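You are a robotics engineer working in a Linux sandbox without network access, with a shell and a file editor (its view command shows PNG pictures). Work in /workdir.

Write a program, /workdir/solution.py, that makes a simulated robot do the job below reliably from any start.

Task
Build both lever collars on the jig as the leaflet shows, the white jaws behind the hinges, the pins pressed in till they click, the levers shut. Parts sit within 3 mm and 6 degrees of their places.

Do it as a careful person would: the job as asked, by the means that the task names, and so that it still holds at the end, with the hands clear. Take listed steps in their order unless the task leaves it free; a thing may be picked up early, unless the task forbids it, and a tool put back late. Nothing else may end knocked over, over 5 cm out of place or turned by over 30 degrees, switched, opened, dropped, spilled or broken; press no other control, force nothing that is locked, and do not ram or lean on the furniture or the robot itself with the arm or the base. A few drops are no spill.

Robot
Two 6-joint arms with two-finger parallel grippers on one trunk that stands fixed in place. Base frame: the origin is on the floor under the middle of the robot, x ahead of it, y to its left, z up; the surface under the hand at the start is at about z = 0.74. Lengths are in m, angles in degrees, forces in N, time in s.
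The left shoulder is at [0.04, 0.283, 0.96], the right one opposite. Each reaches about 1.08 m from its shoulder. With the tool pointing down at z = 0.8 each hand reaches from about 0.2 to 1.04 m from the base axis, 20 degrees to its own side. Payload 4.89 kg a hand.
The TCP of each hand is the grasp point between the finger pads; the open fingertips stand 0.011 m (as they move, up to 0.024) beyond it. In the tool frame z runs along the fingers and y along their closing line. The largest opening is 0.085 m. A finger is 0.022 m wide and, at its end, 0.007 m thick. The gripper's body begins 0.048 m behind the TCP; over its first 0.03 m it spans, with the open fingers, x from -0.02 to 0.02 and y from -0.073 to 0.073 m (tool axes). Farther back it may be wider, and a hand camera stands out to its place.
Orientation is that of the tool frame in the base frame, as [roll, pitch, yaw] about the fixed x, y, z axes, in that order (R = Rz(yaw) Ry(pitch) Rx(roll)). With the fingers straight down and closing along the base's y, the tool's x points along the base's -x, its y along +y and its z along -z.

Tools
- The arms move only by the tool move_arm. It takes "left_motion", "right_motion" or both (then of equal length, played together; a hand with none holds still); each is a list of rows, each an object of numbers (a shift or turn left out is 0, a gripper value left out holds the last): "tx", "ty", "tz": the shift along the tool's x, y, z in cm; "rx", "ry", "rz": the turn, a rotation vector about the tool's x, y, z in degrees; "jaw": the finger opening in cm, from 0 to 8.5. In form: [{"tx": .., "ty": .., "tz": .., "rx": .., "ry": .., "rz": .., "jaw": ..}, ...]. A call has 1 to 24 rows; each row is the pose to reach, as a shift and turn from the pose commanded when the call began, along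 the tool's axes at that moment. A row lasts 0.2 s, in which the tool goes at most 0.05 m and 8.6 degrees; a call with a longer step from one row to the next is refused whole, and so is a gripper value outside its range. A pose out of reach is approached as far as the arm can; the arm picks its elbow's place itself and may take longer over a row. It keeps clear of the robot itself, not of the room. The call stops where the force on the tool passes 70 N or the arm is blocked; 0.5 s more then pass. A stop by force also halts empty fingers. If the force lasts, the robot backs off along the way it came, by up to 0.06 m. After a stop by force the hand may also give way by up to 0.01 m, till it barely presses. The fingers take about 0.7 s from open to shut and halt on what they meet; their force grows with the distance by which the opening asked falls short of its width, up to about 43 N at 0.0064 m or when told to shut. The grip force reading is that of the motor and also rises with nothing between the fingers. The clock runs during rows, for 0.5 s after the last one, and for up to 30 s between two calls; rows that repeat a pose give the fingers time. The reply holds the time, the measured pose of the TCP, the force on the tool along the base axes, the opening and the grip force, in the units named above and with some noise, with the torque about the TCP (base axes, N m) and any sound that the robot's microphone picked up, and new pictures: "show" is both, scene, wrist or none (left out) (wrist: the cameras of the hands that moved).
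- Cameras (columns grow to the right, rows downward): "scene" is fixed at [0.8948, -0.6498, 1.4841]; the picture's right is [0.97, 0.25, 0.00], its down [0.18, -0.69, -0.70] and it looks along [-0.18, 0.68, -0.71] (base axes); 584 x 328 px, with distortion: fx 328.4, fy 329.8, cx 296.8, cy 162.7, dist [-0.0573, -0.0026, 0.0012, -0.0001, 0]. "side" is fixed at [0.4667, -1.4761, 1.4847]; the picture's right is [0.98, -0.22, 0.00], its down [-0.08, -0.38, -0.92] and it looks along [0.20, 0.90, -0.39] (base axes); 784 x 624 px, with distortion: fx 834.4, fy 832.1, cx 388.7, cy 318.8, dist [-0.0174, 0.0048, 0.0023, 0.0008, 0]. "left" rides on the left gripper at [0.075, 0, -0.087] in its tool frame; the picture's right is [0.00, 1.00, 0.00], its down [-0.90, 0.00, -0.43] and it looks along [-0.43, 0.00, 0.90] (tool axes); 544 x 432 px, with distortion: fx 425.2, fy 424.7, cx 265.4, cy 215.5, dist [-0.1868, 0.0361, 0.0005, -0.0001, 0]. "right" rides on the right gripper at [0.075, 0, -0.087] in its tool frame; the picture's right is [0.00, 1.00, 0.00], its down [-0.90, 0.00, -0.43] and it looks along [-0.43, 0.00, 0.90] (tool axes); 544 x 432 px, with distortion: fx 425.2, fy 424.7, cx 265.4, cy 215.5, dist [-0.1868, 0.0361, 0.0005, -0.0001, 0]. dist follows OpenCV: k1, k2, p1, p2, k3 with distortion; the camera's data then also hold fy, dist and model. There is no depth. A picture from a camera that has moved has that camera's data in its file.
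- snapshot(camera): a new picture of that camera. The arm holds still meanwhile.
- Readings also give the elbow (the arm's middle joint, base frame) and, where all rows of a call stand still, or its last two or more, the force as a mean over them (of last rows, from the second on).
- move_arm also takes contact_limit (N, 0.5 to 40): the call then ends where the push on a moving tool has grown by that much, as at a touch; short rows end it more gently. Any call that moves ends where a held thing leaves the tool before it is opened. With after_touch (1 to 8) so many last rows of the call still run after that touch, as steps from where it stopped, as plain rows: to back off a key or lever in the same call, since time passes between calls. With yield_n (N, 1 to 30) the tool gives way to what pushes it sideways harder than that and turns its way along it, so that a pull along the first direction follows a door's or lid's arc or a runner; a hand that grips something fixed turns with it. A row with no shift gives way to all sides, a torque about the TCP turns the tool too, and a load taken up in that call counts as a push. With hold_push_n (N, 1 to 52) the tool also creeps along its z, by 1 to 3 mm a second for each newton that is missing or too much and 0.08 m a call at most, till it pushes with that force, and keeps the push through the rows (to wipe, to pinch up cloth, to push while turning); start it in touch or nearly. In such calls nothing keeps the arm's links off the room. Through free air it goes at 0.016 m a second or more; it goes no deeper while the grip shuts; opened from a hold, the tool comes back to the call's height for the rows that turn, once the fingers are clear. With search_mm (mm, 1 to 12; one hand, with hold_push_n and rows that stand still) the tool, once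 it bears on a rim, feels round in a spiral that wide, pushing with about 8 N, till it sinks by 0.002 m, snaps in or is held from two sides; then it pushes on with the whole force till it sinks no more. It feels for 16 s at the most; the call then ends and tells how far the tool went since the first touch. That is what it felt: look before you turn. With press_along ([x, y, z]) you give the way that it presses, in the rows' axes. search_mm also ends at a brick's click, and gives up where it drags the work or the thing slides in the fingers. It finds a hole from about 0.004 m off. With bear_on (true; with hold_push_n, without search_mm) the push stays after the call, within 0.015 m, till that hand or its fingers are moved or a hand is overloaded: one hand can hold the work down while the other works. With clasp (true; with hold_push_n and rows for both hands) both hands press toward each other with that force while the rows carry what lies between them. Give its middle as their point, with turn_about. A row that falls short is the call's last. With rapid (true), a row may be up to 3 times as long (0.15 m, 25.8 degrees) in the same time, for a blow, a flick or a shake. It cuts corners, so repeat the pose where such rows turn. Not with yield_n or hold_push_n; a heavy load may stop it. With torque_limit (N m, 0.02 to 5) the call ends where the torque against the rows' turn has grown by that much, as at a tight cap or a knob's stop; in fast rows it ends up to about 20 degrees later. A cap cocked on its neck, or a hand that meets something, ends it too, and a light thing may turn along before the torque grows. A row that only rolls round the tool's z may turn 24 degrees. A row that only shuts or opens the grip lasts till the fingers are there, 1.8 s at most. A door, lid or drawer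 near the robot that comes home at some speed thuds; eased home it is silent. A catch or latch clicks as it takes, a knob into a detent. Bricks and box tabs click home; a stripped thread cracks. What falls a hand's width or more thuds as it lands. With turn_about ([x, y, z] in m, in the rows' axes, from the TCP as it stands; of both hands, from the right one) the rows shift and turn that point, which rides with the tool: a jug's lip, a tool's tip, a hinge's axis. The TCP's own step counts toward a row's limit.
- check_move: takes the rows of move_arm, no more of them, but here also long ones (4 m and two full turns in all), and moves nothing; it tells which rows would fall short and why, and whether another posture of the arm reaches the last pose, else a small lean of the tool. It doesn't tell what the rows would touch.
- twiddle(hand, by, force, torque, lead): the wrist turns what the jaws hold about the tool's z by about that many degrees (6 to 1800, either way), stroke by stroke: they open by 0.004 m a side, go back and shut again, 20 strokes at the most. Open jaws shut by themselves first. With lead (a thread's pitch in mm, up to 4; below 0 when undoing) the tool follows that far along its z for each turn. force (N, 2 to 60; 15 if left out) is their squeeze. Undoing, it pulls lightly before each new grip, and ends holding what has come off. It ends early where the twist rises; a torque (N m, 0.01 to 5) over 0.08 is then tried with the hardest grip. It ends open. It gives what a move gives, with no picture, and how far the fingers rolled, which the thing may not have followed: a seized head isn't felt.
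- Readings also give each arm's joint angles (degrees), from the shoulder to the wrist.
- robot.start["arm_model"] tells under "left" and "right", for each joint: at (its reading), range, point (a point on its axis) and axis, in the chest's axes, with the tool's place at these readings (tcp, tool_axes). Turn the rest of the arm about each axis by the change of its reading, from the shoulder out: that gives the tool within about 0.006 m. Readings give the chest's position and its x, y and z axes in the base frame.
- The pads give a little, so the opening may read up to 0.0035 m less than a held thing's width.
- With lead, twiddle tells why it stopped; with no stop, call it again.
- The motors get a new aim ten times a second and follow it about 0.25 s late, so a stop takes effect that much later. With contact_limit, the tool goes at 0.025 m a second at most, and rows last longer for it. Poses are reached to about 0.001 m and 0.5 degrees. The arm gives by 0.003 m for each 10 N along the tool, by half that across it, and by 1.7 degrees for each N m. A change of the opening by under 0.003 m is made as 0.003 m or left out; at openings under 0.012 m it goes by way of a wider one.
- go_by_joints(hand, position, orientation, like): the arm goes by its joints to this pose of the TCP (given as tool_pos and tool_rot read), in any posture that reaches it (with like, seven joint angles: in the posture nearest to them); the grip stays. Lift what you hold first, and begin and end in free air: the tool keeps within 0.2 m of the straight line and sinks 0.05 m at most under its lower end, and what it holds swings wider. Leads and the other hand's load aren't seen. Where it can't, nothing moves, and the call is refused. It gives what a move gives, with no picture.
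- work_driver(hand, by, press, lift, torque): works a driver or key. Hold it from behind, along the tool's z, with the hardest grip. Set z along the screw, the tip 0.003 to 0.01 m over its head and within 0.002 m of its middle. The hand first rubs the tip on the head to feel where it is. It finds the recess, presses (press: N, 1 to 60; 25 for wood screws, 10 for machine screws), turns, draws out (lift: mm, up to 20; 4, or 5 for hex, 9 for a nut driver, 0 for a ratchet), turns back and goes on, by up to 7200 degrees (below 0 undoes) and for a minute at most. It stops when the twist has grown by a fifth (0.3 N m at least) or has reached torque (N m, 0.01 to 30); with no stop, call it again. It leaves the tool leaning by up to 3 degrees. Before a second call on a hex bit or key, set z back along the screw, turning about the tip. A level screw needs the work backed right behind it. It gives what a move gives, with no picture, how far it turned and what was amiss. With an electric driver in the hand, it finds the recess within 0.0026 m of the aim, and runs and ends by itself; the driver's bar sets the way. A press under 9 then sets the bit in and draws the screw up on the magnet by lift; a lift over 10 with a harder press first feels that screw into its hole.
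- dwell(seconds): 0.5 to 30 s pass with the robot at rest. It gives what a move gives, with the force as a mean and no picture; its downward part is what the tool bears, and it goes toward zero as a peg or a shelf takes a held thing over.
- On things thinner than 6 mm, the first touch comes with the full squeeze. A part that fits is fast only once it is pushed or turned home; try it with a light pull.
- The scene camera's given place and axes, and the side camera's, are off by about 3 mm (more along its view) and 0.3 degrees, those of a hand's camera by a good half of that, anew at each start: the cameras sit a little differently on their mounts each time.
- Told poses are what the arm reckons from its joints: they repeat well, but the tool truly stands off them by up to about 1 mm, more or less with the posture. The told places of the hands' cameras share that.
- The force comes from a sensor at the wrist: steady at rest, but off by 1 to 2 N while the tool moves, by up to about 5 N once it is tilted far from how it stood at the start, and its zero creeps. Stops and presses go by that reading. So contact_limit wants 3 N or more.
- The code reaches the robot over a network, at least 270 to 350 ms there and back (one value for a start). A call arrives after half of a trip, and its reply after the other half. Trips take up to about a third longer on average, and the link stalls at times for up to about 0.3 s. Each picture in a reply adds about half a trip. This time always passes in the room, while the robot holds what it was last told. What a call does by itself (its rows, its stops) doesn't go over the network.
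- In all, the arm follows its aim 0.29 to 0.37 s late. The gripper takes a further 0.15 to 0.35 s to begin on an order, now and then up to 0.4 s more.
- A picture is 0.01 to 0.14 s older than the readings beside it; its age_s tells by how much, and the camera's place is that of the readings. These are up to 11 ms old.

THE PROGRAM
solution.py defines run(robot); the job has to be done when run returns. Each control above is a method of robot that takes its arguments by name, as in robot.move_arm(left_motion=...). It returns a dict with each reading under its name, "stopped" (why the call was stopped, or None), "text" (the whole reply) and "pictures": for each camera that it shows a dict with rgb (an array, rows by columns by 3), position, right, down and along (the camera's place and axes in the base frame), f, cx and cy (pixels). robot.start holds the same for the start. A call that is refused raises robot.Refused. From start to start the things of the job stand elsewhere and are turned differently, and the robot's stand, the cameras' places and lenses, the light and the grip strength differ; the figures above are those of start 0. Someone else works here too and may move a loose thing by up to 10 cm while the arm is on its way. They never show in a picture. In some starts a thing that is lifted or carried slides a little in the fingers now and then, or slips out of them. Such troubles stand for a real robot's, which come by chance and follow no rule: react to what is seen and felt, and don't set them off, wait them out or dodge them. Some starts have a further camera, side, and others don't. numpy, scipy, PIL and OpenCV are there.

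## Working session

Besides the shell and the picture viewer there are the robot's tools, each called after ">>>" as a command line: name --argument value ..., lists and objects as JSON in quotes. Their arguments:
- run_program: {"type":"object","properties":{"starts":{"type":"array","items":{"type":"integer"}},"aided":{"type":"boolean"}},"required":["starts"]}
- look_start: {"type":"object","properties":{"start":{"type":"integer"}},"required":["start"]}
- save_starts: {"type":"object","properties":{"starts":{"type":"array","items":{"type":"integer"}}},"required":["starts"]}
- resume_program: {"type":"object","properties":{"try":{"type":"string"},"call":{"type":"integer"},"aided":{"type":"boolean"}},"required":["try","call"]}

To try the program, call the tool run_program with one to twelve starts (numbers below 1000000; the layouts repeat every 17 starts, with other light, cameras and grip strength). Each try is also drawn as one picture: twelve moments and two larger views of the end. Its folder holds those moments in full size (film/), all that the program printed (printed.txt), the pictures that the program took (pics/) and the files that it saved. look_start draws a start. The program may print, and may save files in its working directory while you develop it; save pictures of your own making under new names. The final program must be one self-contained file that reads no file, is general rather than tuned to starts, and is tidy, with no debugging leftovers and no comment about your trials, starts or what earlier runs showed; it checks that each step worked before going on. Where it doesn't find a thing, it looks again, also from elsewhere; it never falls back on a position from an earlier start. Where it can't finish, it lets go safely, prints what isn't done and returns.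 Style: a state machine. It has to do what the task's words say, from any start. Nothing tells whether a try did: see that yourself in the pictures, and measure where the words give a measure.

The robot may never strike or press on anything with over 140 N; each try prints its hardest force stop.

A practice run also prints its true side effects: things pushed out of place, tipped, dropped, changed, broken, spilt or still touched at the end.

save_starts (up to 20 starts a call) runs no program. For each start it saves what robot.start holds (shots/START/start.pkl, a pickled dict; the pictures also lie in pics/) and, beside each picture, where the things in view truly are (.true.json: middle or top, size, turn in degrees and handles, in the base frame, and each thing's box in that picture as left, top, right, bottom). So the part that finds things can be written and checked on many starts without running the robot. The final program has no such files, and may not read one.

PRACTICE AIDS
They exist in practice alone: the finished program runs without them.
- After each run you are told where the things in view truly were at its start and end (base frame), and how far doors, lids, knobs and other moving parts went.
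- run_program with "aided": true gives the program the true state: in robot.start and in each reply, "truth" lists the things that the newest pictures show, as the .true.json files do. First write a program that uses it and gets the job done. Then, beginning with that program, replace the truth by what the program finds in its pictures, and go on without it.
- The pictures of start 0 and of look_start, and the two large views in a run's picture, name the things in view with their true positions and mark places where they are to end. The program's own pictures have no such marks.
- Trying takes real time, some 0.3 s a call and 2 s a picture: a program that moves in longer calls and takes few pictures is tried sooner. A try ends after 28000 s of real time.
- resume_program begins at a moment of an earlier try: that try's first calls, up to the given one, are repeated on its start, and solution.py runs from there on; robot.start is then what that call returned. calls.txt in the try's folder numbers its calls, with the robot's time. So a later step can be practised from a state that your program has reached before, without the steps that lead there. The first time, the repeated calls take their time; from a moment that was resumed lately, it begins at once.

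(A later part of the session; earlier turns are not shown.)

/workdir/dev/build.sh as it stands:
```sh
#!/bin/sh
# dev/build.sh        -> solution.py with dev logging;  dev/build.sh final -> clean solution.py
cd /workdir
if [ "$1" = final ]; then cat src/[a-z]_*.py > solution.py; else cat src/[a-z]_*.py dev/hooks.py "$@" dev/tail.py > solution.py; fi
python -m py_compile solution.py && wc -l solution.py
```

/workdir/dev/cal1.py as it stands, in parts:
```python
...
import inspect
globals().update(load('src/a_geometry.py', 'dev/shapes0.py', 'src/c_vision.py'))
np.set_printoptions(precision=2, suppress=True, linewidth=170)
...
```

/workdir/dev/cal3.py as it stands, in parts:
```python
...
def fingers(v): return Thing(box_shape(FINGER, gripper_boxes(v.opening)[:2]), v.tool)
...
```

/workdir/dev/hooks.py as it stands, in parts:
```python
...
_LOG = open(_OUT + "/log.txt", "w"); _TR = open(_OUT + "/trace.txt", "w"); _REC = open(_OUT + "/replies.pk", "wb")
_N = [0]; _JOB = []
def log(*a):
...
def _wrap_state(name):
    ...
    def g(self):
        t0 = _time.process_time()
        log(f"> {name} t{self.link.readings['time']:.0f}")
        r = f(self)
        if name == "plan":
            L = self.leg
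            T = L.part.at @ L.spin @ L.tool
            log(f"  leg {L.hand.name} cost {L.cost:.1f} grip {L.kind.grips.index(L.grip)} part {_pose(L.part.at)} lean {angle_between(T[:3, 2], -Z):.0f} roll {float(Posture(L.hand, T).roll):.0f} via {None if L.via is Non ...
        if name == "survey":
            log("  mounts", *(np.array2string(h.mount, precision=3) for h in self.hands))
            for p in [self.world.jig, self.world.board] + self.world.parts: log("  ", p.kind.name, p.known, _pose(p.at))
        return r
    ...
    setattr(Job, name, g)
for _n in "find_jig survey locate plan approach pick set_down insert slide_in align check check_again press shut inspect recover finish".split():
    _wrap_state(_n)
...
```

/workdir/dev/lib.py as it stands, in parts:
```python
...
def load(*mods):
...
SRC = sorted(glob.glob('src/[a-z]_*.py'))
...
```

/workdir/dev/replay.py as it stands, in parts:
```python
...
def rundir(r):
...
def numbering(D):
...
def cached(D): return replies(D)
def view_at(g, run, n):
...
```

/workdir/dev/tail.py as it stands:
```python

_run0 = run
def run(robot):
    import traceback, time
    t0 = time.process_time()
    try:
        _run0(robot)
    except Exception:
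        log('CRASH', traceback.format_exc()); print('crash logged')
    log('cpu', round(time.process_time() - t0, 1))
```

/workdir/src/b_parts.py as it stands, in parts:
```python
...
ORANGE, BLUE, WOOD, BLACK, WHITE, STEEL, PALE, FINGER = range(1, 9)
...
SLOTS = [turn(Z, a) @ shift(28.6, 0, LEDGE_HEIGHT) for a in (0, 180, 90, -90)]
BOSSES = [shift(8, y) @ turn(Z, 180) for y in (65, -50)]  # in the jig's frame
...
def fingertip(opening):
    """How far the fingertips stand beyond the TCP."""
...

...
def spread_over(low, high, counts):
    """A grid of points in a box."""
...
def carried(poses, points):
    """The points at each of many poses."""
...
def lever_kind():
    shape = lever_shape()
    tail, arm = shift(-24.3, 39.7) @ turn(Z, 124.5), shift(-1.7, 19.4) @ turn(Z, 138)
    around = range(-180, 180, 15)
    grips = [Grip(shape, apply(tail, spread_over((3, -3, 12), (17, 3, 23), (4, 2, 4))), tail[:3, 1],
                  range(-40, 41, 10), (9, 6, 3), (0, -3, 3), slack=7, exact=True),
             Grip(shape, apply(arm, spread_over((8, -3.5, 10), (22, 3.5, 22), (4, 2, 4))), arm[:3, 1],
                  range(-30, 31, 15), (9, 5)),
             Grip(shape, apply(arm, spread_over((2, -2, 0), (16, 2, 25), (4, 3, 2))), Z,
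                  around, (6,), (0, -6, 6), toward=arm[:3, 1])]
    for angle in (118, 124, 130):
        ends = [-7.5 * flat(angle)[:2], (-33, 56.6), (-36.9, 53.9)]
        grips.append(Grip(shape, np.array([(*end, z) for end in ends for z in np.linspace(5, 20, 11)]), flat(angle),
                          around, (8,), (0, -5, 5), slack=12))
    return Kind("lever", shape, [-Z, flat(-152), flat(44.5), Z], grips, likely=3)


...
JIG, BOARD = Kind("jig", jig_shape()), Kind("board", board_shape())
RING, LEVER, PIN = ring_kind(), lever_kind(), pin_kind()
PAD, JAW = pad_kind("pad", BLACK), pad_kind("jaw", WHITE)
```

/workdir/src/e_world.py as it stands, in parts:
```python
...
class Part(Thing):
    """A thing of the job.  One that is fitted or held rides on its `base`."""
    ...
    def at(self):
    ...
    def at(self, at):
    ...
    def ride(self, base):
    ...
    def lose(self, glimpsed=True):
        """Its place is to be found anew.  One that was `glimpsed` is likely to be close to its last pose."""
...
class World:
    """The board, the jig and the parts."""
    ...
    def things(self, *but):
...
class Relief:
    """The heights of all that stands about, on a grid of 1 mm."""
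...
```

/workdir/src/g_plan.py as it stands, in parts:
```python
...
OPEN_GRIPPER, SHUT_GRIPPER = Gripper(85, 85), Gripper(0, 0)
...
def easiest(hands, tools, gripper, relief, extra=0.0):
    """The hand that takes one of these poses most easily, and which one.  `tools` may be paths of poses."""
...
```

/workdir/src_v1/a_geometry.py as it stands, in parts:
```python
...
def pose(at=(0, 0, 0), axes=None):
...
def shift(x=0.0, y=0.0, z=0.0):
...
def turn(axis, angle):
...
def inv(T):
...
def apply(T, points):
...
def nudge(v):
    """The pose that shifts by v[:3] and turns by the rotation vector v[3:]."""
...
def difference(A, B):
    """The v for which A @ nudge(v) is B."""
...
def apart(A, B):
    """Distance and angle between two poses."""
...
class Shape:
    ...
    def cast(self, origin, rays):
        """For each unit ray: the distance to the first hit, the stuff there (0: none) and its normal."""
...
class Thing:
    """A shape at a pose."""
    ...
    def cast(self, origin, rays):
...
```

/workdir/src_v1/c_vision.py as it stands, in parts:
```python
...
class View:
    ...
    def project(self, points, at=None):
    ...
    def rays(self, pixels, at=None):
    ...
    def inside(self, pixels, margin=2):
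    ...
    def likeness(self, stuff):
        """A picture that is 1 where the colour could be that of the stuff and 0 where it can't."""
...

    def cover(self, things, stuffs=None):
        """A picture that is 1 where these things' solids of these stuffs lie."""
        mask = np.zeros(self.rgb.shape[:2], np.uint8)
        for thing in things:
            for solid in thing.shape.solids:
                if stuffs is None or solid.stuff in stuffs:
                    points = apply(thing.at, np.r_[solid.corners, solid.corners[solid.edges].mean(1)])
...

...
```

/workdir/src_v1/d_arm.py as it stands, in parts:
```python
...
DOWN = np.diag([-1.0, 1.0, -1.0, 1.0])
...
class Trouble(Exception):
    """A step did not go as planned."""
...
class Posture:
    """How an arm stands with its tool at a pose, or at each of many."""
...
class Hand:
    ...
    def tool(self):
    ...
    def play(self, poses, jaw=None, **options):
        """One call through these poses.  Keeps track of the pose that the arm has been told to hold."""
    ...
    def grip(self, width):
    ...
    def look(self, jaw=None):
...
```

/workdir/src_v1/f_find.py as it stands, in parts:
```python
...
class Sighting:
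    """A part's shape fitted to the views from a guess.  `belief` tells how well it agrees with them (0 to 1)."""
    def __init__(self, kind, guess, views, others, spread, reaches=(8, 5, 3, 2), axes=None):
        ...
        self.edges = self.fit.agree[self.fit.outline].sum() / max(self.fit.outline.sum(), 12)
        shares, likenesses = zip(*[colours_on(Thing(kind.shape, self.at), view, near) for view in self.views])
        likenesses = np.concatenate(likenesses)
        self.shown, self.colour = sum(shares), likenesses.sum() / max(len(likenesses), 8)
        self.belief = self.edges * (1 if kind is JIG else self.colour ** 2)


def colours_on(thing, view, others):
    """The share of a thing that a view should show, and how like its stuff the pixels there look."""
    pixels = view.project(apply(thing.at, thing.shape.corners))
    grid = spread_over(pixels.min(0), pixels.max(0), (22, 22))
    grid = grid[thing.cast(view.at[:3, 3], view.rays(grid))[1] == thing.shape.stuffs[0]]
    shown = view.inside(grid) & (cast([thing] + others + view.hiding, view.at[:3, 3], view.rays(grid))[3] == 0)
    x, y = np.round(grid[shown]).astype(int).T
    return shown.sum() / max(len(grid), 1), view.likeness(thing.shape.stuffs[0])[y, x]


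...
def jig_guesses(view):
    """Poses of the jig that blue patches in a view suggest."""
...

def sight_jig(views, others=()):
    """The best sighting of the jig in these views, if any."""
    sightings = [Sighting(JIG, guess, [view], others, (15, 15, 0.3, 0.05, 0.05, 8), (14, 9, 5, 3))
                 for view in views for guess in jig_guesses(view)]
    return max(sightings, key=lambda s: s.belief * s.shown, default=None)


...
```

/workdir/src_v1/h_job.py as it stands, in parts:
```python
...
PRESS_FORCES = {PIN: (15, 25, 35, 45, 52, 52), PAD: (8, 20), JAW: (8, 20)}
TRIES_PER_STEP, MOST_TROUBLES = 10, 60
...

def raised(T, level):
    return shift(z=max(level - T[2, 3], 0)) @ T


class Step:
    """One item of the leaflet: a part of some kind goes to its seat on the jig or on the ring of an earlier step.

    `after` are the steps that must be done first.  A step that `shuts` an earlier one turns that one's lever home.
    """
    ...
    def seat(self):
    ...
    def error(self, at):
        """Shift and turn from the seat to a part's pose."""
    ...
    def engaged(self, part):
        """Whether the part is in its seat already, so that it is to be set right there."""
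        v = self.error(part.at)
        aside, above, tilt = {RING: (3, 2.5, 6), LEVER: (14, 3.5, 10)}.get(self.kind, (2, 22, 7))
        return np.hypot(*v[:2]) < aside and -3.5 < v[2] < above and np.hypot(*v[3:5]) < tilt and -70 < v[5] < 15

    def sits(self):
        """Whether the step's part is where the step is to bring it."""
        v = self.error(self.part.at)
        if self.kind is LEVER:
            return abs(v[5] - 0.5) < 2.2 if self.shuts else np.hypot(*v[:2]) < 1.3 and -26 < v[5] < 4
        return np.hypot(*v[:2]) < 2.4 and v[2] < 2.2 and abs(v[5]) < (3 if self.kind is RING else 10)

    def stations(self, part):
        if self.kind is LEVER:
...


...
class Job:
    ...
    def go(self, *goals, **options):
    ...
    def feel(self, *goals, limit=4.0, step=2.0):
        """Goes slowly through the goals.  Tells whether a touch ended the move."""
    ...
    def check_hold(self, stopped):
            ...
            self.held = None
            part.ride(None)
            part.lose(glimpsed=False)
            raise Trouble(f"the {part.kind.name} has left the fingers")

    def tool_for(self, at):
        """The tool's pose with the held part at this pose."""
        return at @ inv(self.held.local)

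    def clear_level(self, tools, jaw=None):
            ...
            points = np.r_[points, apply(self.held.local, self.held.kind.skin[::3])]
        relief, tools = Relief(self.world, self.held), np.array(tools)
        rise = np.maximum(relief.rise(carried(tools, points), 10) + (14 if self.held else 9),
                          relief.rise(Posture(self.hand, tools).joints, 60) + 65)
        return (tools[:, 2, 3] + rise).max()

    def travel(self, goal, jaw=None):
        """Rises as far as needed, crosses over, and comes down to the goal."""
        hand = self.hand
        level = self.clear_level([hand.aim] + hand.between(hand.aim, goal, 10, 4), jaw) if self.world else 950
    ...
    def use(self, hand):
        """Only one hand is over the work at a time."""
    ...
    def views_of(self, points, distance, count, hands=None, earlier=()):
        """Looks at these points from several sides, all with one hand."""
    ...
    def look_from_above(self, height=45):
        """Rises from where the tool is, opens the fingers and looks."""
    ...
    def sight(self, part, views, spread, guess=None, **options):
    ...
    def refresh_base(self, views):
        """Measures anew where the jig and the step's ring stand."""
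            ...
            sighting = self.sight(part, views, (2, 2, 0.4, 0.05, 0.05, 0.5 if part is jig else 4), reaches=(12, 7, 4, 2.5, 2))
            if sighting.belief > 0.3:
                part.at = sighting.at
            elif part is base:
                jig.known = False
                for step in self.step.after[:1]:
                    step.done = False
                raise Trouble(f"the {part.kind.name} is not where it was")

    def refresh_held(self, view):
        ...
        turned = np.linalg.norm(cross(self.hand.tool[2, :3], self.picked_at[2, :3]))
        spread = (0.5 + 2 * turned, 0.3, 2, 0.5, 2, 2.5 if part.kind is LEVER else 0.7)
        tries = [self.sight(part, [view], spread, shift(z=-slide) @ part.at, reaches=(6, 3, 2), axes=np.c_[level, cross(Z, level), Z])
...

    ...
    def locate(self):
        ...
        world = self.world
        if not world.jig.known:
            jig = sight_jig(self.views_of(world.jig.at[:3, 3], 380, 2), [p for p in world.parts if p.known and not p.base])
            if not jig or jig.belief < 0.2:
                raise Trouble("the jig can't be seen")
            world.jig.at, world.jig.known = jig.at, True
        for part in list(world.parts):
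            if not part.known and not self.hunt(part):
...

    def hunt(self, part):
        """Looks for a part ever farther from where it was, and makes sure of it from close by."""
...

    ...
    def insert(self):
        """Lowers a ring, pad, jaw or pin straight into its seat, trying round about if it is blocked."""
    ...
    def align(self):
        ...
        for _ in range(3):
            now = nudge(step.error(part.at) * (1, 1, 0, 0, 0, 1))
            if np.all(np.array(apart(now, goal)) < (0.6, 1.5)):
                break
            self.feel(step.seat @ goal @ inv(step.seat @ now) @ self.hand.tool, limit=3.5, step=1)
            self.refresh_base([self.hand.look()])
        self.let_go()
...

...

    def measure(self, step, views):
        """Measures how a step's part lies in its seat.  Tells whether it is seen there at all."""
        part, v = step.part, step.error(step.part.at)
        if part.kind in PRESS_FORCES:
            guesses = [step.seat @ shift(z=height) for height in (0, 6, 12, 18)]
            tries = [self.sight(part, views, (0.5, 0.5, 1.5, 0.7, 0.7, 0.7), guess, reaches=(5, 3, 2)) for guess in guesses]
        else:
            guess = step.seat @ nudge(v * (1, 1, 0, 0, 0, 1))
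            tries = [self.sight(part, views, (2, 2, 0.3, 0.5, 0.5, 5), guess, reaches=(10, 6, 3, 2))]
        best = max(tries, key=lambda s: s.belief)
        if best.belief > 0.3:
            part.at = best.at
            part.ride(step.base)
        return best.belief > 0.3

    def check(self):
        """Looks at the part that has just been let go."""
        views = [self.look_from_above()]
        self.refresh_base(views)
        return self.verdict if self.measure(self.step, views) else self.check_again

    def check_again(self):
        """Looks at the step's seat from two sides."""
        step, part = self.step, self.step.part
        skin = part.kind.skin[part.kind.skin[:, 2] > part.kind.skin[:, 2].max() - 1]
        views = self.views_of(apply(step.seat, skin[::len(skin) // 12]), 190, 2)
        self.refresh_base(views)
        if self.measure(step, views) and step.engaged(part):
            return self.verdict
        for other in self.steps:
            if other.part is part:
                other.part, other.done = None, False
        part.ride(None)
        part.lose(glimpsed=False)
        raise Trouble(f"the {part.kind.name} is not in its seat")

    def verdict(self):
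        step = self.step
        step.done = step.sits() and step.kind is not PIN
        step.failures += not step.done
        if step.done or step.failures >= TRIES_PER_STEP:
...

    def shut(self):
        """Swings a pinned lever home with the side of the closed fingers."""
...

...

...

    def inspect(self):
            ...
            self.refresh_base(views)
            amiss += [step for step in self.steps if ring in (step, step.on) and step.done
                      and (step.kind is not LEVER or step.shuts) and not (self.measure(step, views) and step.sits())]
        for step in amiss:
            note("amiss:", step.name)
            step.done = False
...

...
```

```bash
cd /workdir && python - <<'EOF'
p='src/b_parts.py'; s=open(p).read()
s=s.replace("for angle in (118, 124, 130):","for angle in (118, 130, 134):")
open(p,'w').write(s)

p='src/f_find.py'; s=open(p).read()
s=s.replace('''def colours_on(thing, view, others):
    """The share of a thing that a view should show, and how like its stuff the pixels there look."""
    pixels = view.project(apply(thing.at, thing.shape.corners))
    grid = spread_over(pixels.min(0), pixels.max(0), (22, 22))
    grid = grid[thing.cast(view.at[:3, 3], view.rays(grid))[1] == thing.shape.stuffs[0]]
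    shown = view.inside(grid) & (cast([thing] + others + view.hiding, view.at[:3, 3], view.rays(grid))[3] == 0)
    x, y = np.round(grid[shown]).astype(int).T
    return shown.sum() / max(len(grid), 1), view.likeness(thing.shape.stuffs[0])[y, x]
''','''def pixels_on(thing, view, others, count=22):
    """The share of a thing that a view should show, and a grid of pixels that should show it."""
    pixels = view.project(apply(thing.at, thing.shape.corners))
    grid = spread_over(pixels.min(0), pixels.max(0), (count, count))
    grid = grid[thing.cast(view.at[:3, 3], view.rays(grid))[1] == thing.shape.stuffs[0]]
    shown = view.inside(grid) & (cast([thing] + others + view.hiding, view.at[:3, 3], view.rays(grid))[3] == 0)
    return shown.sum() / max(len(grid), 1), grid[shown]


def slot_filled(pad, views, others):
    """Whether the views show that a pad or jaw at this pose hides the ring behind it."""
    bare = []
    for view in views:
        grid = pixels_on(pad, view, others, 40)[1]
        bare.append(view.like(ORANGE, grid[cast(others, view.at[:3, 3], view.rays(grid))[1] == ORANGE]))
    bare = np.concatenate(bare)
    return len(bare) > 25 and bare.mean() < 0.4
''')
s=s.replace('''        shares, likenesses = zip(*[colours_on(Thing(kind.shape, self.at), view, near) for view in self.views])
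        likenesses = np.concatenate(likenesses)
''','''        shares, grids = zip(*[pixels_on(Thing(kind.shape, self.at), view, near) for view in self.views])
        likenesses = np.concatenate([view.like(kind.stuff, grid) for view, grid in zip(self.views, grids)])
''')
s=s.replace('''def sight_jig(views, others=()):
    """The best sighting of the jig in these views, if any."""
    sightings = [Sighting(JIG, guess, [view], others, (15, 15, 0.3, 0.05, 0.05, 8), (14, 9, 5, 3))
                 for view in views for guess in jig_guesses(view)]
''','''def sight_jig(views):
    """The best sighting of the bare jig in these views, if any."""
    sightings = [Sighting(JIG, guess, [view], [], (15, 15, 0.3, 0.05, 0.05, 8), (14, 9, 5, 3))
                 for view in views for guess in jig_guesses(view)]
''')
open(p,'w').write(s)

p='src/c_vision.py'; s=open(p).read()
s=s.replace('''    def cover(self, things''','''    def like(self, stuff, pixels):
        """How like the stuff these pixels look."""
        x, y = np.round(pixels).astype(int).T
        return self.likeness(stuff)[y, x]

    def cover(self, things''')
open(p,'w').write(s)
EOF
cat > dev/t10.py <<'EOF'
# presence score of pads in slots vs truth
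import sys; sys.path.insert(0,'dev')
from replay import *
g=load(*SRC); globals().update(g)
np.set_printoptions(precision=2,suppress=True,linewidth=200)
run=sys.argv[1]; D=rundir(run); R=cached(D)
out={}; ever={}
for n in list(numbering(D))[1::int(sys.argv[2])]:
    T=R[n][2].get('truth',[]); J=[t for t in T if t['name']=='collar jig']
    if not J or R[n][2].get(list(R[n][2]['pictures'])[0]+'_grip_width')<0.08: continue
    W=World(shift(*np.array(J[0]['centre'][:2])*1000,766)); v=view_at(g,run,n)
    for b in BOSSES:
        ring=Part(RING,W.jig.at@b)
        if not any(t['name']=='collar ring' and np.linalg.norm(np.array(t['centre'])*1000-ring.middle)<4 for t in T): continue
        W.parts.append(ring)
    for i,ring in enumerate(W.parts):
        s=Sighting(RING,ring.at,[v],W.things(ring),(2,2,.4,.05,.05,4))
        if s.belief<0.4 or s.shown<0.6 or np.linalg.norm(v.at[:3,3]-ring.middle)>260: continue
        ring.at=s.at
        for k,sl in enumerate(SLOTS):
            kind=PAD if k else JAW; at=ring.at@sl; key=(round(ring.at[1,3]/50),k)
            there=any(t['name'] in('rubber pad','clamp jaw') and np.linalg.norm(np.array(t['centre'])*1000-apply(at,kind.middle))<4 for t in T)
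            ever[key]=ever.get(key) or there
            grid=pixels_on(Thing(kind.shape,at),v,W.things(),40)[1]
            b=v.like(ORANGE,grid[cast(W.things(),v.at[:3,3],v.rays(grid))[1]==ORANGE])
            if len(b)>25: out.setdefault((kind.name,ever[key]),[]).append((b.mean(),n,k))
for k,v in out.items(): print(k,len(v),np.percentile([x[0] for x in v],(0,5,50,95,100)), sorted(v,reverse=k[1])[:3])
EOF
time python dev/t10.py 13 1
```

```text
('jaw', False) 2 [0.94 0.94 0.97 1.   1.  ] [(np.float32(0.93930817), 116, 0), (np.float32(1.0), 51, 0)]
('pad', False) 43 [0.83 0.85 0.99 1.   1.  ] [(np.float32(0.82806206), 182, 3), (np.float32(0.8363443), 150, 2), (np.float32(0.8503016), 539, 3)]
('jaw', True) 38 [0.   0.01 0.08 0.37 0.42] [(np.float32(0.41553298), 834, 0), (np.float32(0.39828086), 182, 0), (np.float32(0.37001306), 407, 0)]
('pad', True) 81 [0.03 0.06 0.15 0.44 0.66] [(np.float32(0.6574945), 405, 2), (np.float32(0.62275624), 600, 2), (np.float32(0.6147888), 467, 2)]
real	0m29.152s
user	0m28.507s
sys	0m0.586s
```

```bash
cd /workdir && python - <<'EOF'
p='src/f_find.py'; s=open(p).read()
s=s.replace("return len(bare) > 25 and bare.mean() < 0.4","return len(bare) > 25 and bare.mean() < 0.55")
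open(p,'w').write(s)

p='src/h_job.py'; s=open(p).read()
def rep(a,b):
    global s
    assert s.count(a)==1,(s.count(a),a)
    s=s.replace(a,b)
def between(a,b,new):
    global s
    i=s.index(a); j=s.index(b,i); s=s[:i]+new+s[j:]

rep('''def raised(T, level):
    return shift(z=max(level - T[2, 3], 0)) @ T
''','''def raised(T, level):
    return shift(z=max(level - T[2, 3], 0)) @ T


def levelled(T, onto):
    """The pose T with the height and the tilt of `onto`."""
    return onto @ nudge(difference(onto, T) * (1, 1, 0, 0, 0, 1))
''')
between('    def sits(self):','    def stations(','''    def sits(self):
        """Whether a ring or a lever is where the step is to bring it."""
        v = self.error(self.part.at)
        if self.kind is LEVER:
            return abs(v[5] - 0.5) < 2.2 if self.shuts else np.hypot(*v[:2]) < 1.3 and -26 < v[5] < 4
        return np.hypot(*v[:2]) < 2.4 and abs(v[5]) < 3

''')
rep('''            part.ride(None)
            part.lose(glimpsed=False)
            raise Trouble(f"the {part.kind.name} has left the fingers")
''','''            part.ride(None)
            if np.hypot(*self.step.error(part.at)[:2]) < 15:
                self.step.part = part    # it may have fallen into its seat
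            else:
                part.lose(glimpsed=False)
            raise Trouble(f"the {part.kind.name} has left the fingers")
''')
rep('''        relief, tools = Relief(self.world, self.held), np.array(tools)
        rise = np.maximum(relief.rise(carried(tools, points), 10) + (14 if self.held else 9),
                          relief.rise(Posture(self.hand, tools).joints, 60) + 65)
        return (tools[:, 2, 3] + rise).max()
''','''        relief, tools = Relief(self.world, self.held), np.array(tools)
        placed = carried(tools, points)
        rise = np.maximum(relief.rise(placed, 10) + (14 if self.held else 9),
                          relief.rise(Posture(self.hand, tools).joints, 60) + 65)
        if apart(tools[0], tools[-1])[0] > 40:    # things may have been moved meanwhile
            rise = np.maximum(rise, self.world.board.at[2, 3] + 50 - placed[..., 2].min(-1))
        return (tools[:, 2, 3] + rise).max()
''')
rep('''            if sighting.belief > 0.3:
                part.at = sighting.at
            elif part is base:
                jig.known = False
                for step in self.step.after[:1]:
                    step.done = False
                raise''','''            if sighting.belief > 0.3:
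                part.at = levelled(sighting.at, part.at)
            elif part is base:
                jig.lose()
                for step in self.step.after[:1]:
                    step.done = False
                raise''')
rep("spread = (0.5 + 2 * turned, 0.3, 2, 0.5, 2, 2.5 if part.kind is LEVER else 0.7)",
    "spread = (0.5 + turned, 0.3, 2, 0.2, 0.3 + turned, 1.0 if part.kind is LEVER else 0.3)")
between('''        if not world.jig.known:
            jig = sight_jig(''','''        for part in list(world.parts):''','''        if not world.jig.known:
            self.find_jig_again()
''')
rep('''    def hunt(self, part):''','''    def find_jig_again(self):
        """Looks for the jig, with all that is on it, where it was and wherever something blue is seen."""
        world, jig, earlier = self.world, self.world.jig, []
        last = jig.at
        for distance in (300, 380, 450):
            views = self.views_of(last[:3, 3], distance, 2, earlier=earlier)
            earlier += views
            for guess in [last] + [levelled(at, last) for view in views for at in jig_guesses(view)]:
                jig.at = guess
                riders = [part for part in world.parts if part.base]
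                sighting = Sighting(JIG, guess, views, riders, (15, 15, 0.3, 0.05, 0.05, 8), (14, 9, 5, 3))
                if sighting.belief > 0.4 and sighting.shown > 0.5:
                    jig.at, jig.known = levelled(sighting.at, last), True
                    return
            jig.at = last
        raise Trouble("the jig can't be seen")

    def hunt(self, part):''')
rep('''            now = nudge(step.error(part.at) * (1, 1, 0, 0, 0, 1))
            if np.all(np.array(apart(now, goal)) < (0.6, 1.5)):
                break
            self.feel(step.seat @ goal @ inv(step.seat @ now) @ self.hand.tool, limit=3.5, step=1)
''','''            now = levelled(part.at, step.seat)
            if np.all(np.array(apart(now, step.seat @ goal)) < (0.6, 1.5)):
                break
            self.feel(step.seat @ goal @ inv(now) @ self.hand.tool, limit=3.5, step=1)
''')
between('    def measure(self, step, views):','    def shut(self):','''    def measure(self, step, views):
        """Tells whether a step's part is seen in its seat, and takes note of how it lies there."""
        part, at = step.part, step.seat
        if part.kind in (PAD, JAW):
            others = self.world.things(part)
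            seen = any(slot_filled(Thing(part.shape, at @ shift(-play)), views, others) for play in (0, 1.5))
        elif part.kind is PIN:
            best = max((self.sight(part, views, (0.5, 0.5, 2, 1, 1, 0.05), at @ shift(z=height), reaches=(5, 3, 2))
                        for height in range(0, 31, 6)), key=lambda s: s.belief)
            seen, at = best.belief > 0.25, best.at
        else:
            best = self.sight(part, views, (2, 2, 0.3, 0.3, 0.3, 5), levelled(part.at, at), reaches=(10, 6, 3, 2))
            seen, at = best.belief > 0.3, levelled(best.at, at)
        if seen:
            part.at = at
            part.ride(step.base)
        return seen

    def check(self):
        """Looks at the part that has just been let go."""
        views = [self.look_from_above()]
        self.refresh_base(views)
        return self.verdict if self.measure(self.step, views) else self.check_again

    def check_again(self):
        """Looks at the step's seat from two sides."""
        step, part = self.step, self.step.part
        skin = part.kind.skin[part.kind.skin[:, 2] > part.kind.skin[:, 2].max() - 1]
        views = self.views_of(apply(step.seat, skin[::len(skin) // 12]), 190, 2)
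        self.refresh_base(views)
        if not (self.measure(step, views) and step.engaged(part)):
            self.give_up_on(part)
        return self.verdict

    def give_up_on(self, part):
        """A part is not in its seat after all, and has to be found and fitted anew."""
        for step in self.steps:
            if step.part is part:
                step.part, step.done = None, False
        part.ride(None)
        part.lose(glimpsed=False)
        raise Trouble(f"the {part.kind.name} is not in its seat")

    def verdict(self):
        step = self.step
        if step.kind in PRESS_FORCES:
            return self.press
        step.done = step.sits()
        step.failures += not step.done
        if step.done or step.failures >= TRIES_PER_STEP:
            return self.choose
        return self.shut if step.shuts else self.plan

    def press(self):
        """Feels with the closed fingertips how far a pin, pad or jaw is in, and presses it home."""
        step, part, is_pin = self.step, self.step.part, self.step.kind is PIN
        top = step.seat @ shift(z=part.shape.corners[:, 2].max() + fingertip(0))
        tools = np.array([top @ turn(Z, yaw) @ DOWN for yaw in range(0, 360, 30 if is_pin else 180)])
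        hand, k = easiest(self.hands, shift(z=3) @ tools, SHUT_GRIPPER, Relief(self.world, part))
        self.use(hand)
        home, clicked = tools[k], False
        self.travel(shift(z=36 if is_pin else 24) @ home, 0)
        hand.grip(0)
        touched = self.feel(shift(z=-4 if is_pin else 1.2) @ home, step=3)
        for force in PRESS_FORCES[part.kind]:
            if clicked or not touched or (not is_pin and hand.tool[2, 3] < home[2, 3] + 1.8):
                break
            clicked = "heard" in hand.play([hand.aim] * 8, hold_push_n=force)["text"]
        proud = hand.tool[2, 3] - home[2, 3]
        self.go(shift(z=max(proud, 0) + 6) @ home, step=6)
        if is_pin and not touched:
            self.give_up_on(part)
        if proud > 2 and not clicked:
            raise Trouble(f"the {part.kind.name} doesn't go home")
        part.at, step.done = step.seat, is_pin
        return self.choose if is_pin else self.square

    def square(self):
        """Pushes a pad or jaw flat against the back of its slot with the side of the closed fingers."""
        step = self.step
        turned = pose(axes=(inv(step.seat) @ self.hand.aim)[:3, :3])
        against = step.seat @ shift(-3.2 - 11, 0, 8 + fingertip(0)) @ turned
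        before = pose(-7 * step.seat[:3, 0]) @ against
        self.go(raised(before, self.hand.aim[2, 3]), step=10)
        if not self.feel(before, step=4):
            self.feel(against, limit=3, step=1.5)
        self.go(raised(before, self.hand.aim[2, 3]), shift(z=35) @ before, step=10)
        step.done = True
        return self.choose

''')
rep('''            amiss += [step for step in self.steps if ring in (step, step.on) and step.done
                      and (step.kind is not LEVER or step.shuts) and not (self.measure(step, views) and step.sits())]
''','''            amiss += [step for step in self.steps if ring in (step, step.on) and step.done
                      and (step.kind is not LEVER or step.shuts)
                      and not (self.measure(step, views) and (step.kind in PRESS_FORCES or step.sits()))]
''')
rep("aside, above, tilt = {RING: (3, 2.5, 6), LEVER: (14, 3.5, 10)}.get(self.kind, (2, 22, 7))",
    "aside, above, tilt = {RING: (3, 2.5, 6), LEVER: (14, 3.5, 10)}.get(self.kind, (2.5, 33, 9))")
rep("and np.hypot(*v[3:5]) < tilt and -70 < v[5] < 15","and np.hypot(*v[3:5]) < tilt and -70 < v[5] < 15")
open(p,'w').write(s)

p='dev/hooks.py'; s=open(p).read()
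rep('''        log(f"> {name} t{self.link.readings['time']:.0f}")
''','''        log(f"> {name} t{self.link.readings['time']:.0f}")
        if self.link.readings['time'] > _CAP[0] or self.troubles > _CAP[1]: raise SystemError("dev cap")
''')
rep("_N = [0]; _JOB = []","_N = [0]; _JOB = []; _CAP = [2200, 7]")
rep("check_again press shut","check_again press square shut")
open(p,'w').write(s)
EOF
sed -n '/def engaged/,/def sits/p' src/h_job.py; dev/build.sh
```

```text
    def engaged(self, part):
        """Whether the part is in its seat already, so that it is to be set right there."""
        v = self.error(part.at)
        aside, above, tilt = {RING: (3, 2.5, 6), LEVER: (14, 3.5, 10)}.get(self.kind, (2.5, 33, 9))
        return np.hypot(*v[:2]) < aside and -3.5 < v[2] < above and np.hypot(*v[3:5]) < tilt and -70 < v[5] < 15

    def sits(self):
2051 solution.py
```

```bash
cd /workdir && sed -i 's/{RING: (3, 2.5, 6), LEVER: (14, 3.5, 10)}.get(self.kind, (2.5, 33, 9))/{RING: (3, 2.5, 6), LEVER: (14, 3.5, 10), PIN: (2.5, 32, 9)}.get(self.kind, (2.5, 26, 9))/' src/h_job.py && dev/build.sh
```

```text
2051 solution.py
```

>>> run_program --starts '[19,20,25]' --aided true

```text
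start 19: the program ran to its end; ended at 1120 s after 443 calls; force stops 0; side effects: none; picture: runs/014_start19/film.png
truly, at the start (base frame, m): collar ring middle [0.661, 0.16, 0.77], turned 14.0 degrees; clamp jaw middle [0.629, -0.24, 0.767], turned 0.0 degrees; rubber pad middle [0.629, -0.29, 0.767], turned 0.0 degrees; rubber pad middle [0.629, -0.34, 0.767], turned 0.0 degrees; rubber pad middle [0.629, -0.39, 0.767], turned 0.0 degrees; cam lever middle [0.785, 0.105, 0.764], turned -64.0 degrees; collar ring middle [0.598, 0.282, 0.77], turned 85.0 degrees; clamp jaw middle [0.689, -0.34, 0.767], turned 0.0 degrees; rubber pad middle [0.689, -0.39, 0.767], turned 0.0 degrees; rubber pad middle [0.689, -0.24, 0.767], turned 0.0 degrees; rubber pad middle [0.689, -0.29, 0.767], turned 0.0 degrees; cam lever middle [0.77, 0.255, 0.764], turned 143.0 degrees; hinge pin middle [0.765, -0.27, 0.774], turned -90.0 degrees; hinge pin middle [0.765, -0.34, 0.774], turned -90.0 degrees; collar jig middle [0.677, -0.07, 0.762], turned -90.0 degrees; collar board middle [0.715, -0.07, 0.761], turned -90.0 degrees
truly, at the end (base frame, m): collar ring middle [0.677, -0.006, 0.784], turned -180.0 degrees; clamp jaw middle [0.657, -0.006, 0.786], turned -180.0 degrees; rubber pad middle [0.684, 0.023, 0.786], turned 90.0 degrees; rubber pad middle [0.713, -0.12, 0.786], turned 0.0 degrees; rubber pad middle [0.685, -0.092, 0.786], turned 90.0 degrees; cam lever middle [0.648, -0.033, 0.784], turned 168.0 degrees; collar ring middle [0.676, -0.12, 0.784], turned -180.0 degrees; clamp jaw middle [0.656, -0.121, 0.786], turned -180.0 degrees; rubber pad middle [0.685, -0.149, 0.786], turned -90.0 degrees; rubber pad middle [0.714, -0.006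, 0.786], turned 0.0 degrees; rubber pad middle [0.685, -0.034, 0.786], turned -90.0 degrees; cam lever middle [0.648, -0.148, 0.784], turned 168.0 degrees; hinge pin middle [0.639, -0.006, 0.789], turned 166.0 degrees; hinge pin middle [0.638, -0.12, 0.789], turned 166.0 degrees; spray bottle trigger middle [0.212, -0.702, 0.985], turned to -0.0 degrees (shut 0.0, open 20.0); collar jig middle [0.677, -0.07, 0.762], turned -90.0 degrees
truly, parts that move: spray bottle trigger turns from 0 (shut) to 20 (open) degrees: -0 at the start, -0 to -0 on the way, -0 at the end
crash logged

start 20: the program ran to its end; ended at 1165 s after 449 calls; force stops 0; side effects: none; picture: runs/014_start20/film.png
truly, at the start (base frame, m): collar ring middle [0.747, 0.12, 0.77], turned 180.0 degrees; clamp jaw middle [0.729, -0.24, 0.767], turned 0.0 degrees; rubber pad middle [0.729, -0.29, 0.767], turned 0.0 degrees; rubber pad middle [0.729, -0.34, 0.767], turned 0.0 degrees; rubber pad middle [0.729, -0.39, 0.767], turned 0.0 degrees; cam lever middle [0.885, 0.11, 0.764], turned 180.0 degrees; collar ring middle [0.7, 0.282, 0.77], turned -47.0 degrees; clamp jaw middle [0.789, -0.34, 0.767], turned 0.0 degrees; rubber pad middle [0.789, -0.39, 0.767], turned 0.0 degrees; rubber pad middle [0.789, -0.24, 0.767], turned 0.0 degrees; rubber pad middle [0.789, -0.29, 0.767], turned 0.0 degrees; cam lever middle [0.885, 0.232, 0.764], turned 11.0 degrees; hinge pin middle [0.865, -0.27, 0.774], turned -90.0 degrees; hinge pin middle [0.865, -0.34, 0.774], turned -90.0 degrees; collar jig middle [0.777, -0.07, 0.762], turned -90.0 degrees; collar board middle [0.815, -0.07, 0.761], turned -90.0 degrees
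truly, at the end (base frame, m): collar ring middle [0.777, -0.006, 0.784], turned -176.0 degrees; clamp jaw middle [0.757, -0.007, 0.786], turned -177.0 degrees; rubber pad middle [0.784, 0.023, 0.786], turned 94.0 degrees; rubber pad middle [0.814, -0.12, 0.786], turned 1.0 degrees; rubber pad middle [0.784, -0.092, 0.786], turned 91.0 degrees; cam lever middle [0.748, -0.148, 0.784], turned 168.0 degrees; collar ring middle [0.776, -0.121, 0.784], turned -179.0 degrees; clamp jaw middle [0.757, -0.12, 0.786], turned -179.0 degrees; rubber pad middle [0.784, -0.149, 0.786], turned -89.0 degrees; rubber pad middle [0.814, -0.003, 0.786], turned 4.0 degrees; rubber pad middle [0.786, -0.034, 0.786], turned -86.0 degrees; cam lever middle [0.748, -0.035, 0.784], turned 168.0 degrees; hinge pin middle [0.739, -0.008, 0.789], turned 169.0 degrees; hinge pin middle [0.738, -0.121, 0.789], turned 165.0 degrees; purple towel middle [1.165, -0.476, 0.771], its own corners [[1.164, -0.499, 0.747], [1.266, -0.532, 0.747], [1.193, -0.359, 0.795], [1.017, -0.452, 0.756]], 21% lying open; white laundry tray middle [1.17, -0.51, 0.762], turned -90.0 degrees
crash logged

start 25: the program ran to its end; ended at 1262 s after 469 calls; force stops 0; side effects: none; picture: runs/014_start25/film.png
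truly, at the start (base frame, m): collar ring middle [0.804, 0.316, 0.765], turned 4.0 degrees; clamp jaw middle [0.679, -0.24, 0.767], turned 0.0 degrees; rubber pad middle [0.679, -0.29, 0.767], turned 0.0 degrees; rubber pad middle [0.679, -0.34, 0.767], turned 0.0 degrees; rubber pad middle [0.679, -0.39, 0.767], turned 0.0 degrees; cam lever middle [0.823, 0.106, 0.764], turned -109.0 degrees; collar ring middle [0.668, 0.309, 0.767], turned -68.0 degrees; clamp jaw middle [0.739, -0.34, 0.767], turned 0.0 degrees; rubber pad middle [0.739, -0.39, 0.767], turned 0.0 degrees; rubber pad middle [0.739, -0.24, 0.767], turned 0.0 degrees; rubber pad middle [0.739, -0.29, 0.767], turned 0.0 degrees; cam lever middle [0.835, 0.21, 0.764], turned 180.0 degrees; hinge pin middle [0.815, -0.27, 0.774], turned -90.0 degrees; hinge pin middle [0.815, -0.34, 0.774], turned -90.0 degrees; collar jig middle [0.727, -0.07, 0.762], turned -90.0 degrees; collar board middle [0.765, -0.07, 0.761], turned -90.0 degrees
truly, at the end (base frame, m): collar ring middle [0.726, -0.121, 0.784], turned -179.0 degrees; clamp jaw middle [0.707, -0.006, 0.786], turned 180.0 degrees; rubber pad middle [0.735, 0.023, 0.786], turned 89.0 degrees; rubber pad middle [0.763, -0.12, 0.786], turned 1.0 degrees; rubber pad middle [0.734, -0.092, 0.786], turned 91.0 degrees; cam lever middle [0.698, -0.033, 0.784], turned 168.0 degrees; collar ring middle [0.726, -0.005, 0.784], turned 180.0 degrees; clamp jaw middle [0.706, -0.121, 0.786], turned -179.0 degrees; rubber pad middle [0.735, -0.149, 0.786], turned -89.0 degrees; rubber pad middle [0.763, -0.005, 0.786], turned 0.0 degrees; rubber pad middle [0.734, -0.034, 0.786], turned -90.0 degrees; cam lever middle [0.697, -0.148, 0.784], turned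 168.0 degrees; hinge pin middle [0.688, -0.005, 0.789], turned 165.0 degrees; hinge pin middle [0.688, -0.121, 0.789], turned 166.0 degrees; purple towel middle [1.115, -0.476, 0.771], its own corners [[1.114, -0.499, 0.747], [1.216, -0.532, 0.747], [1.143, -0.359, 0.795], [0.967, -0.452, 0.756]], 21% lying open; white laundry tray middle [1.12, -0.51, 0.762], turned -90.0 degrees
crash logged
```

```bash
cd /workdir; tail -22 runs/014_start19/log.txt | cut -c1-200; for r in 19 20 25; do echo == $r; grep "trouble\|amiss\|can't\|check_again\|cpu [0-9.]*$" runs/014_start$r/log.txt | grep -v "leg " | cut -c1-150; done
```

```text
[443] ## step: shutting the lever of ring 1
[443] > shut t1120
[443] CRASH Traceback (most recent call last):
  File "solution.py", line 2048, in run
    _run0(robot)
    ~~~~~^^^^^^^
  File "solution.py", line 1945, in run
    Job(robot).run()
    ~~~~~~~~~~~~~~^^
  File "solution.py", line 1366, in run
    state = state()
  File "solution.py", line 1996, in g
    r = f(self)
  File "solution.py", line 1883, in shut
    hand, k = easiest(self.hands, [sweep(side) for side in (1, -1)], SHUT_GRIPPER, Relief(self.world, part))
                                   ~~~~~^^^^^^
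  File "solution.py", line 1880, in sweep
    angles = np.linspace(min(step.error(part.at)[5], 0) - margin, 1 + step.failures * 0.7, 5)
                                        ^^^^^^^
AttributeError: 'NoneType' object has no attribute 'at'

[443] cpu 203.9
== 19
[351] > check_again t770
[355] ## trouble: the lever is not in its seat
[443] ## a lever can't be found
[443] cpu 203.9
== 20
[368] > check_again t848
[372] ## trouble: the lever is not in its seat
[449] ## a lever can't be found
[449] cpu 207.5
== 25
[370] > check_again t877
[374] ## trouble: the lever is not in its seat
[469] ## a lever can't be found
[469] cpu 237.4
```

```bash
cd /workdir && n=$(grep -n "step: pin" runs/014_start20/log.txt | head -1 | cut -d: -f1); sed -n "$n,+32p" runs/014_start20/log.txt | cut -c1-170; grep "sight ring \|step:" runs/014_start20/log.txt | cut -c1-130 | head -60
```

```text
[320] ## step: pin of ring 1
[320] > plan t743
[320]   leg right cost 1.0 grip 0 part [ 865.1 -270.5  752. ] y-0.0 t0.1 lean 0 roll 29 via None cpu 0.5
[320] > approach t743
[322]     sight pin b0.69 e0.69 c1.00 n29 d[-0.5 -0.1  0.   0. ] T:[-0.4 -0.6  0.1] yaw 90.0 tilt 0/0
[322] > pick t750
[326] > insert t758
[330]     sight jig b0.93 e0.93 c0.54 n241 d[-0.3  0.1  0.6 -0.1] T:[-0.5 -0.8 -0.3] yaw 89.9 tilt 0/0
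[330]     sight ring b0.73 e0.79 c0.96 n450 d[0.1 0.2 0.9 0. ] T:[ 0.2 -0.1  0.6] yaw 0.5 tilt 0/0
[330]     sight pin* b0.53 e0.65 c0.91 n57 d[-0.5  0.1  0.6 -0. ] T:[-0.  -0.5  0.4] yaw -60.6 tilt 0/1
[330]     sight pin* b0.54 e0.65 c0.91 n54 d[-0.4 -0.1  0.2 -0. ] T:[ 0.  -0.7 -0. ] yaw -60.6 tilt 0/1
[330]     sight pin* b0.24 e0.33 c0.86 n51 d[-0.4 -0.3 -4.8 -0. ] T:[-0.  -0.9 -5. ] yaw -60.6 tilt 0/1
[330]     sight pin* b0.18 e0.29 c0.80 n47 d[ -0.5   0.1 -14.   -0. ] T:[ -0.1  -0.4 -14.2] yaw -60.6 tilt 0/1
[332]     feel True err [ 0.2  0.  21.7 -0.1  0.2 -0.1] F[ 0.1 -0.8 -0.6]
[333] > check t774
[335]     sight jig b0.91 e0.91 c0.67 n317 d[ 0.1 -0.1  1.  -0. ] T:[-0.4 -0.9  0.1] yaw 89.9 tilt 0/0
[335]     sight ring b0.72 e0.79 c0.96 n463 d[-0.1  0.   1.   0.1] T:[ 0.2 -0.2  0.7] yaw -0.4 tilt 0/0
[335]     sight pin b0.01 e0.07 c0.33 n23 d[  0.3  -0.2 -19.6  75.2] T:[  0.6  -0.7 -20.1] yaw 14.6 tilt 1/0
[335]     sight pin b0.04 e0.20 c0.46 n25 d[  0.3  -0.1 -15.6  75.2] T:[  0.6  -0.5 -16.1] yaw 14.6 tilt 1/0
[335]     sight pin b0.15 e0.30 c0.69 n27 d[ 0.3 -0.2 -7.7 75.2] T:[ 0.7 -0.7 -8.2] yaw 14.6 tilt 1/0
[335]     sight pin b0.46 e0.64 c0.84 n31 d[ 0.1 -0.1 -0.5 75.2] T:[ 0.2 -0.7 -1. ] yaw 14.6 tilt 0/0
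[335]     sight pin b0.43 e0.63 c0.83 n33 d[ 0.1  0.1  0.9 75.2] T:[ 0.1 -0.3  0.4] yaw 14.6 tilt 0/0
[335]     sight pin b0.31 e0.42 c0.86 n35 d[ 0.2 -0.2  9.  75.2] T:[ 0.5 -0.7  8.5] yaw 14.6 tilt 1/0
[335]   measure pin of ring 1: True err [ 0.   0.  21.2 -0.4 -0.1  0. ]
[335] > press t778
[338]     feel touched, short by [ 0.3  0.1 24.8] F[-0.6 -0.7 -0.3]
[342] ## step: pin of ring 2
[342] > plan t793
[342]   leg right cost 1.0 grip 0 part [ 865.  -341.   752.1] y-0.0 t0.1 lean 0 roll 34 via None cpu 0.3
[342] > approach t793
[346]     sight pin b0.68 e0.68 c1.00 n28 d[-0.4 -0.1  0.   0. ] T:[-0.4 -1.   0.1] yaw 90.0 tilt 0/0
[346] > pick t802
[350] > insert t811
[37] ## step: ring 1
[39]     sight ring b0.79 e0.88 c0.95 n720 d[-0.2  0.5 -0.1  0.1] T:[-0.6 -0.1  0.1] yaw 0.2 tilt 0/0
[53]     sight ring b0.75 e0.83 c0.95 n703 d[-0.4  0.1 -0.4  0. ] T:[-0.3 -0.5  0. ] yaw -0.1 tilt 0/0
[53] ## step: ring 2
[55]     sight ring b0.89 e0.95 c0.97 n734 d[-0.   0.2  0.  -0. ] T:[ 0.4 -0.1  0.4] yaw 0.3 tilt 15/15
[68]     sight ring b0.83 e0.92 c0.95 n747 d[-0.1  0.3 -0.2 -0.1] T:[-0.4  0.1  0.1] yaw -0.0 tilt 0/0
[68] ## step: jaw in ring 1
[80]     sight ring b0.67 e0.75 c0.94 n505 d[-0.1 -0.4  1.1 -0.1] T:[ 0.  -1.   0.9] yaw -0.4 tilt 0/0
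[85]     sight ring b0.71 e0.78 c0.95 n505 d[-0.   0.1  0.9  0.1] T:[ 0.  -0.9  0.6] yaw -0.4 tilt 0/0
[93] ## step: jaw in ring 2
[104]     sight ring b0.73 e0.80 c0.95 n507 d[ 0.  -0.2  1.1 -0.1] T:[ 0.  -0.4  0.9] yaw -0.3 tilt 0/0
[109]     sight ring b0.77 e0.81 c0.98 n523 d[ 0.1  0.   0.9 -0. ] T:[-0.1 -0.6  0.6] yaw -0.2 tilt 0/0
[117] ## step: pad 1 in ring 1
[127]     sight ring b0.82 e0.87 c0.97 n438 d[-0.2  0.5  1.2  0. ] T:[-0.5 -0.7  0.9] yaw -0.2 tilt 0/0
[132]     sight ring b0.83 e0.90 c0.96 n449 d[0.2 0.2 1.3 0.4] T:[-0.5 -0.5  1. ] yaw 0.2 tilt 0/0
[140] ## step: pad 2 in ring 1
[150]     sight ring b0.71 e0.77 c0.96 n493 d[-0.  -0.2  1.  -0. ] T:[-0.3 -0.8  0.7] yaw 0.2 tilt 0/0
[155]     sight ring b0.70 e0.79 c0.94 n496 d[-0.1 -0.   1.2  0. ] T:[-0.5 -0.9  0.9] yaw 0.2 tilt 0/0
[163] ## step: pad 3 in ring 1
[175]     sight ring b0.71 e0.76 c0.96 n444 d[ 0.2 -0.4  1.2 -0.1] T:[-0.5 -0.3  0.9] yaw 0.2 tilt 0/0
[180]     sight ring b0.70 e0.83 c0.92 n464 d[-0.2  0.   1.2  0.3] T:[ 0.4 -0.3  0.9] yaw -0.5 tilt 0/0
[188] ## step: pad 1 in ring 2
[198]     sight ring b0.84 e0.88 c0.98 n422 d[-0.5  0.5  1.1  0.2] T:[ 0.  -0.2  0.9] yaw -0.1 tilt 0/0
[202]     sight ring b0.79 e0.85 c0.96 n419 d[0.3 0.2 1.2 0.1] T:[-0.8  0.   0.9] yaw 0.1 tilt 0/0
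[207]     sight ring b0.75 e0.85 c0.94 n450 d[-0.  -0.2  1.1  0.3] T:[-0.6 -0.1  0.9] yaw 0.4 tilt 0/0
[215] ## step: pad 2 in ring 2
[225]     sight ring b0.70 e0.75 c0.97 n484 d[ 0.1 -0.1  1.  -0. ] T:[-0.9 -0.2  0.7] yaw 0.4 tilt 0/0
[229]     sight ring b0.71 e0.77 c0.96 n481 d[-0.4 -0.   1.1  0. ] T:[-0.6 -0.1  0.9] yaw 0.3 tilt 0/0
[234]     sight ring b0.72 e0.81 c0.94 n498 d[ 0.3 -0.1  0.9 -0.1] T:[-0.9 -0.1  0.7] yaw 0.3 tilt 0/0
[242] ## step: pad 3 in ring 2
[252]     sight ring b0.66 e0.72 c0.96 n455 d[ 0.1 -0.2  1.2 -0. ] T:[-0.8 -0.6  1. ] yaw 0.3 tilt 0/0
[257]     sight ring b0.71 e0.80 c0.94 n474 d[-0.1 -0.   1.   0.1] T:[-0.5 -0.8  0.8] yaw 0.4 tilt 0/0
[265] ## step: lever of ring 1
[277]     sight ring b0.67 e0.80 c0.92 n290 d[-0.2 -0.   0.4  0. ] T:[0.1 0.4 0.1] yaw 0.6 tilt 0/0
[282]     sight ring b0.73 e0.79 c0.96 n578 d[-0.   0.1  0.7 -0. ] T:[0.3 0.5 0.4] yaw 0.6 tilt 0/0
[285]     sight ring b0.69 e0.82 c0.92 n531 d[ 0.1 -0.1  0.3  0.1] T:[0.5 0.3 0. ] yaw 0.7 tilt 0/0
[285] ## step: lever of ring 2
[301] ## step: lever of ring 2
[312]     sight ring b0.66 e0.74 c0.95 n401 d[-0.   0.1  1.  -0.2] T:[-0.5 -0.8  0.7] yaw 0.3 tilt 0/0
[317]     sight ring b0.55 e0.74 c0.86 n635 d[-0.  -0.   0.9  0.1] T:[-0.2 -0.5  0.6] yaw 0.4 tilt 0/0
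[320]     sight ring b0.65 e0.83 c0.88 n510 d[ 0.  -0.   1.1  0.1] T:[-0.5 -0.8  0.8] yaw 0.4 tilt 0/0
[320] ## step: pin of ring 1
[330]     sight ring b0.73 e0.79 c0.96 n450 d[0.1 0.2 0.9 0. ] T:[ 0.2 -0.1  0.6] yaw 0.5 tilt 0/0
[335]     sight ring b0.72 e0.79 c0.96 n463 d[-0.1  0.   1.   0.1] T:[ 0.2 -0.2  0.7] yaw -0.4 tilt 0/0
[342] ## step: pin of ring 2
[354]     sight ring b0.79 e0.86 c0.96 n441 d[0.1 0.2 0.9 0.1] T:[-0.4 -0.4  0.6] yaw 0.4 tilt 0/0
[359]     sight ring b0.79 e0.87 c0.95 n456 d[-0.  -0.6  1.   0.3] T:[-0.7 -0.6  0.8] yaw -0.3 tilt 0/0
[365] ## step: shutting the lever of ring 1
[368]     sight ring b0.80 e0.94 c0.92 n353 d[-0.3  0.2  0.7  2.8] T:[-0.4  0.   0.4] yaw -0.5 tilt 0/0
[372]     sight ring b0.66 e0.77 c0.93 n961 d[ 0.3 -0.1  0.3 -0. ] T:[-0.  -0.2  0. ] yaw -0.6 tilt 0/0
[449] ## step: shutting the lever of ring 1
```

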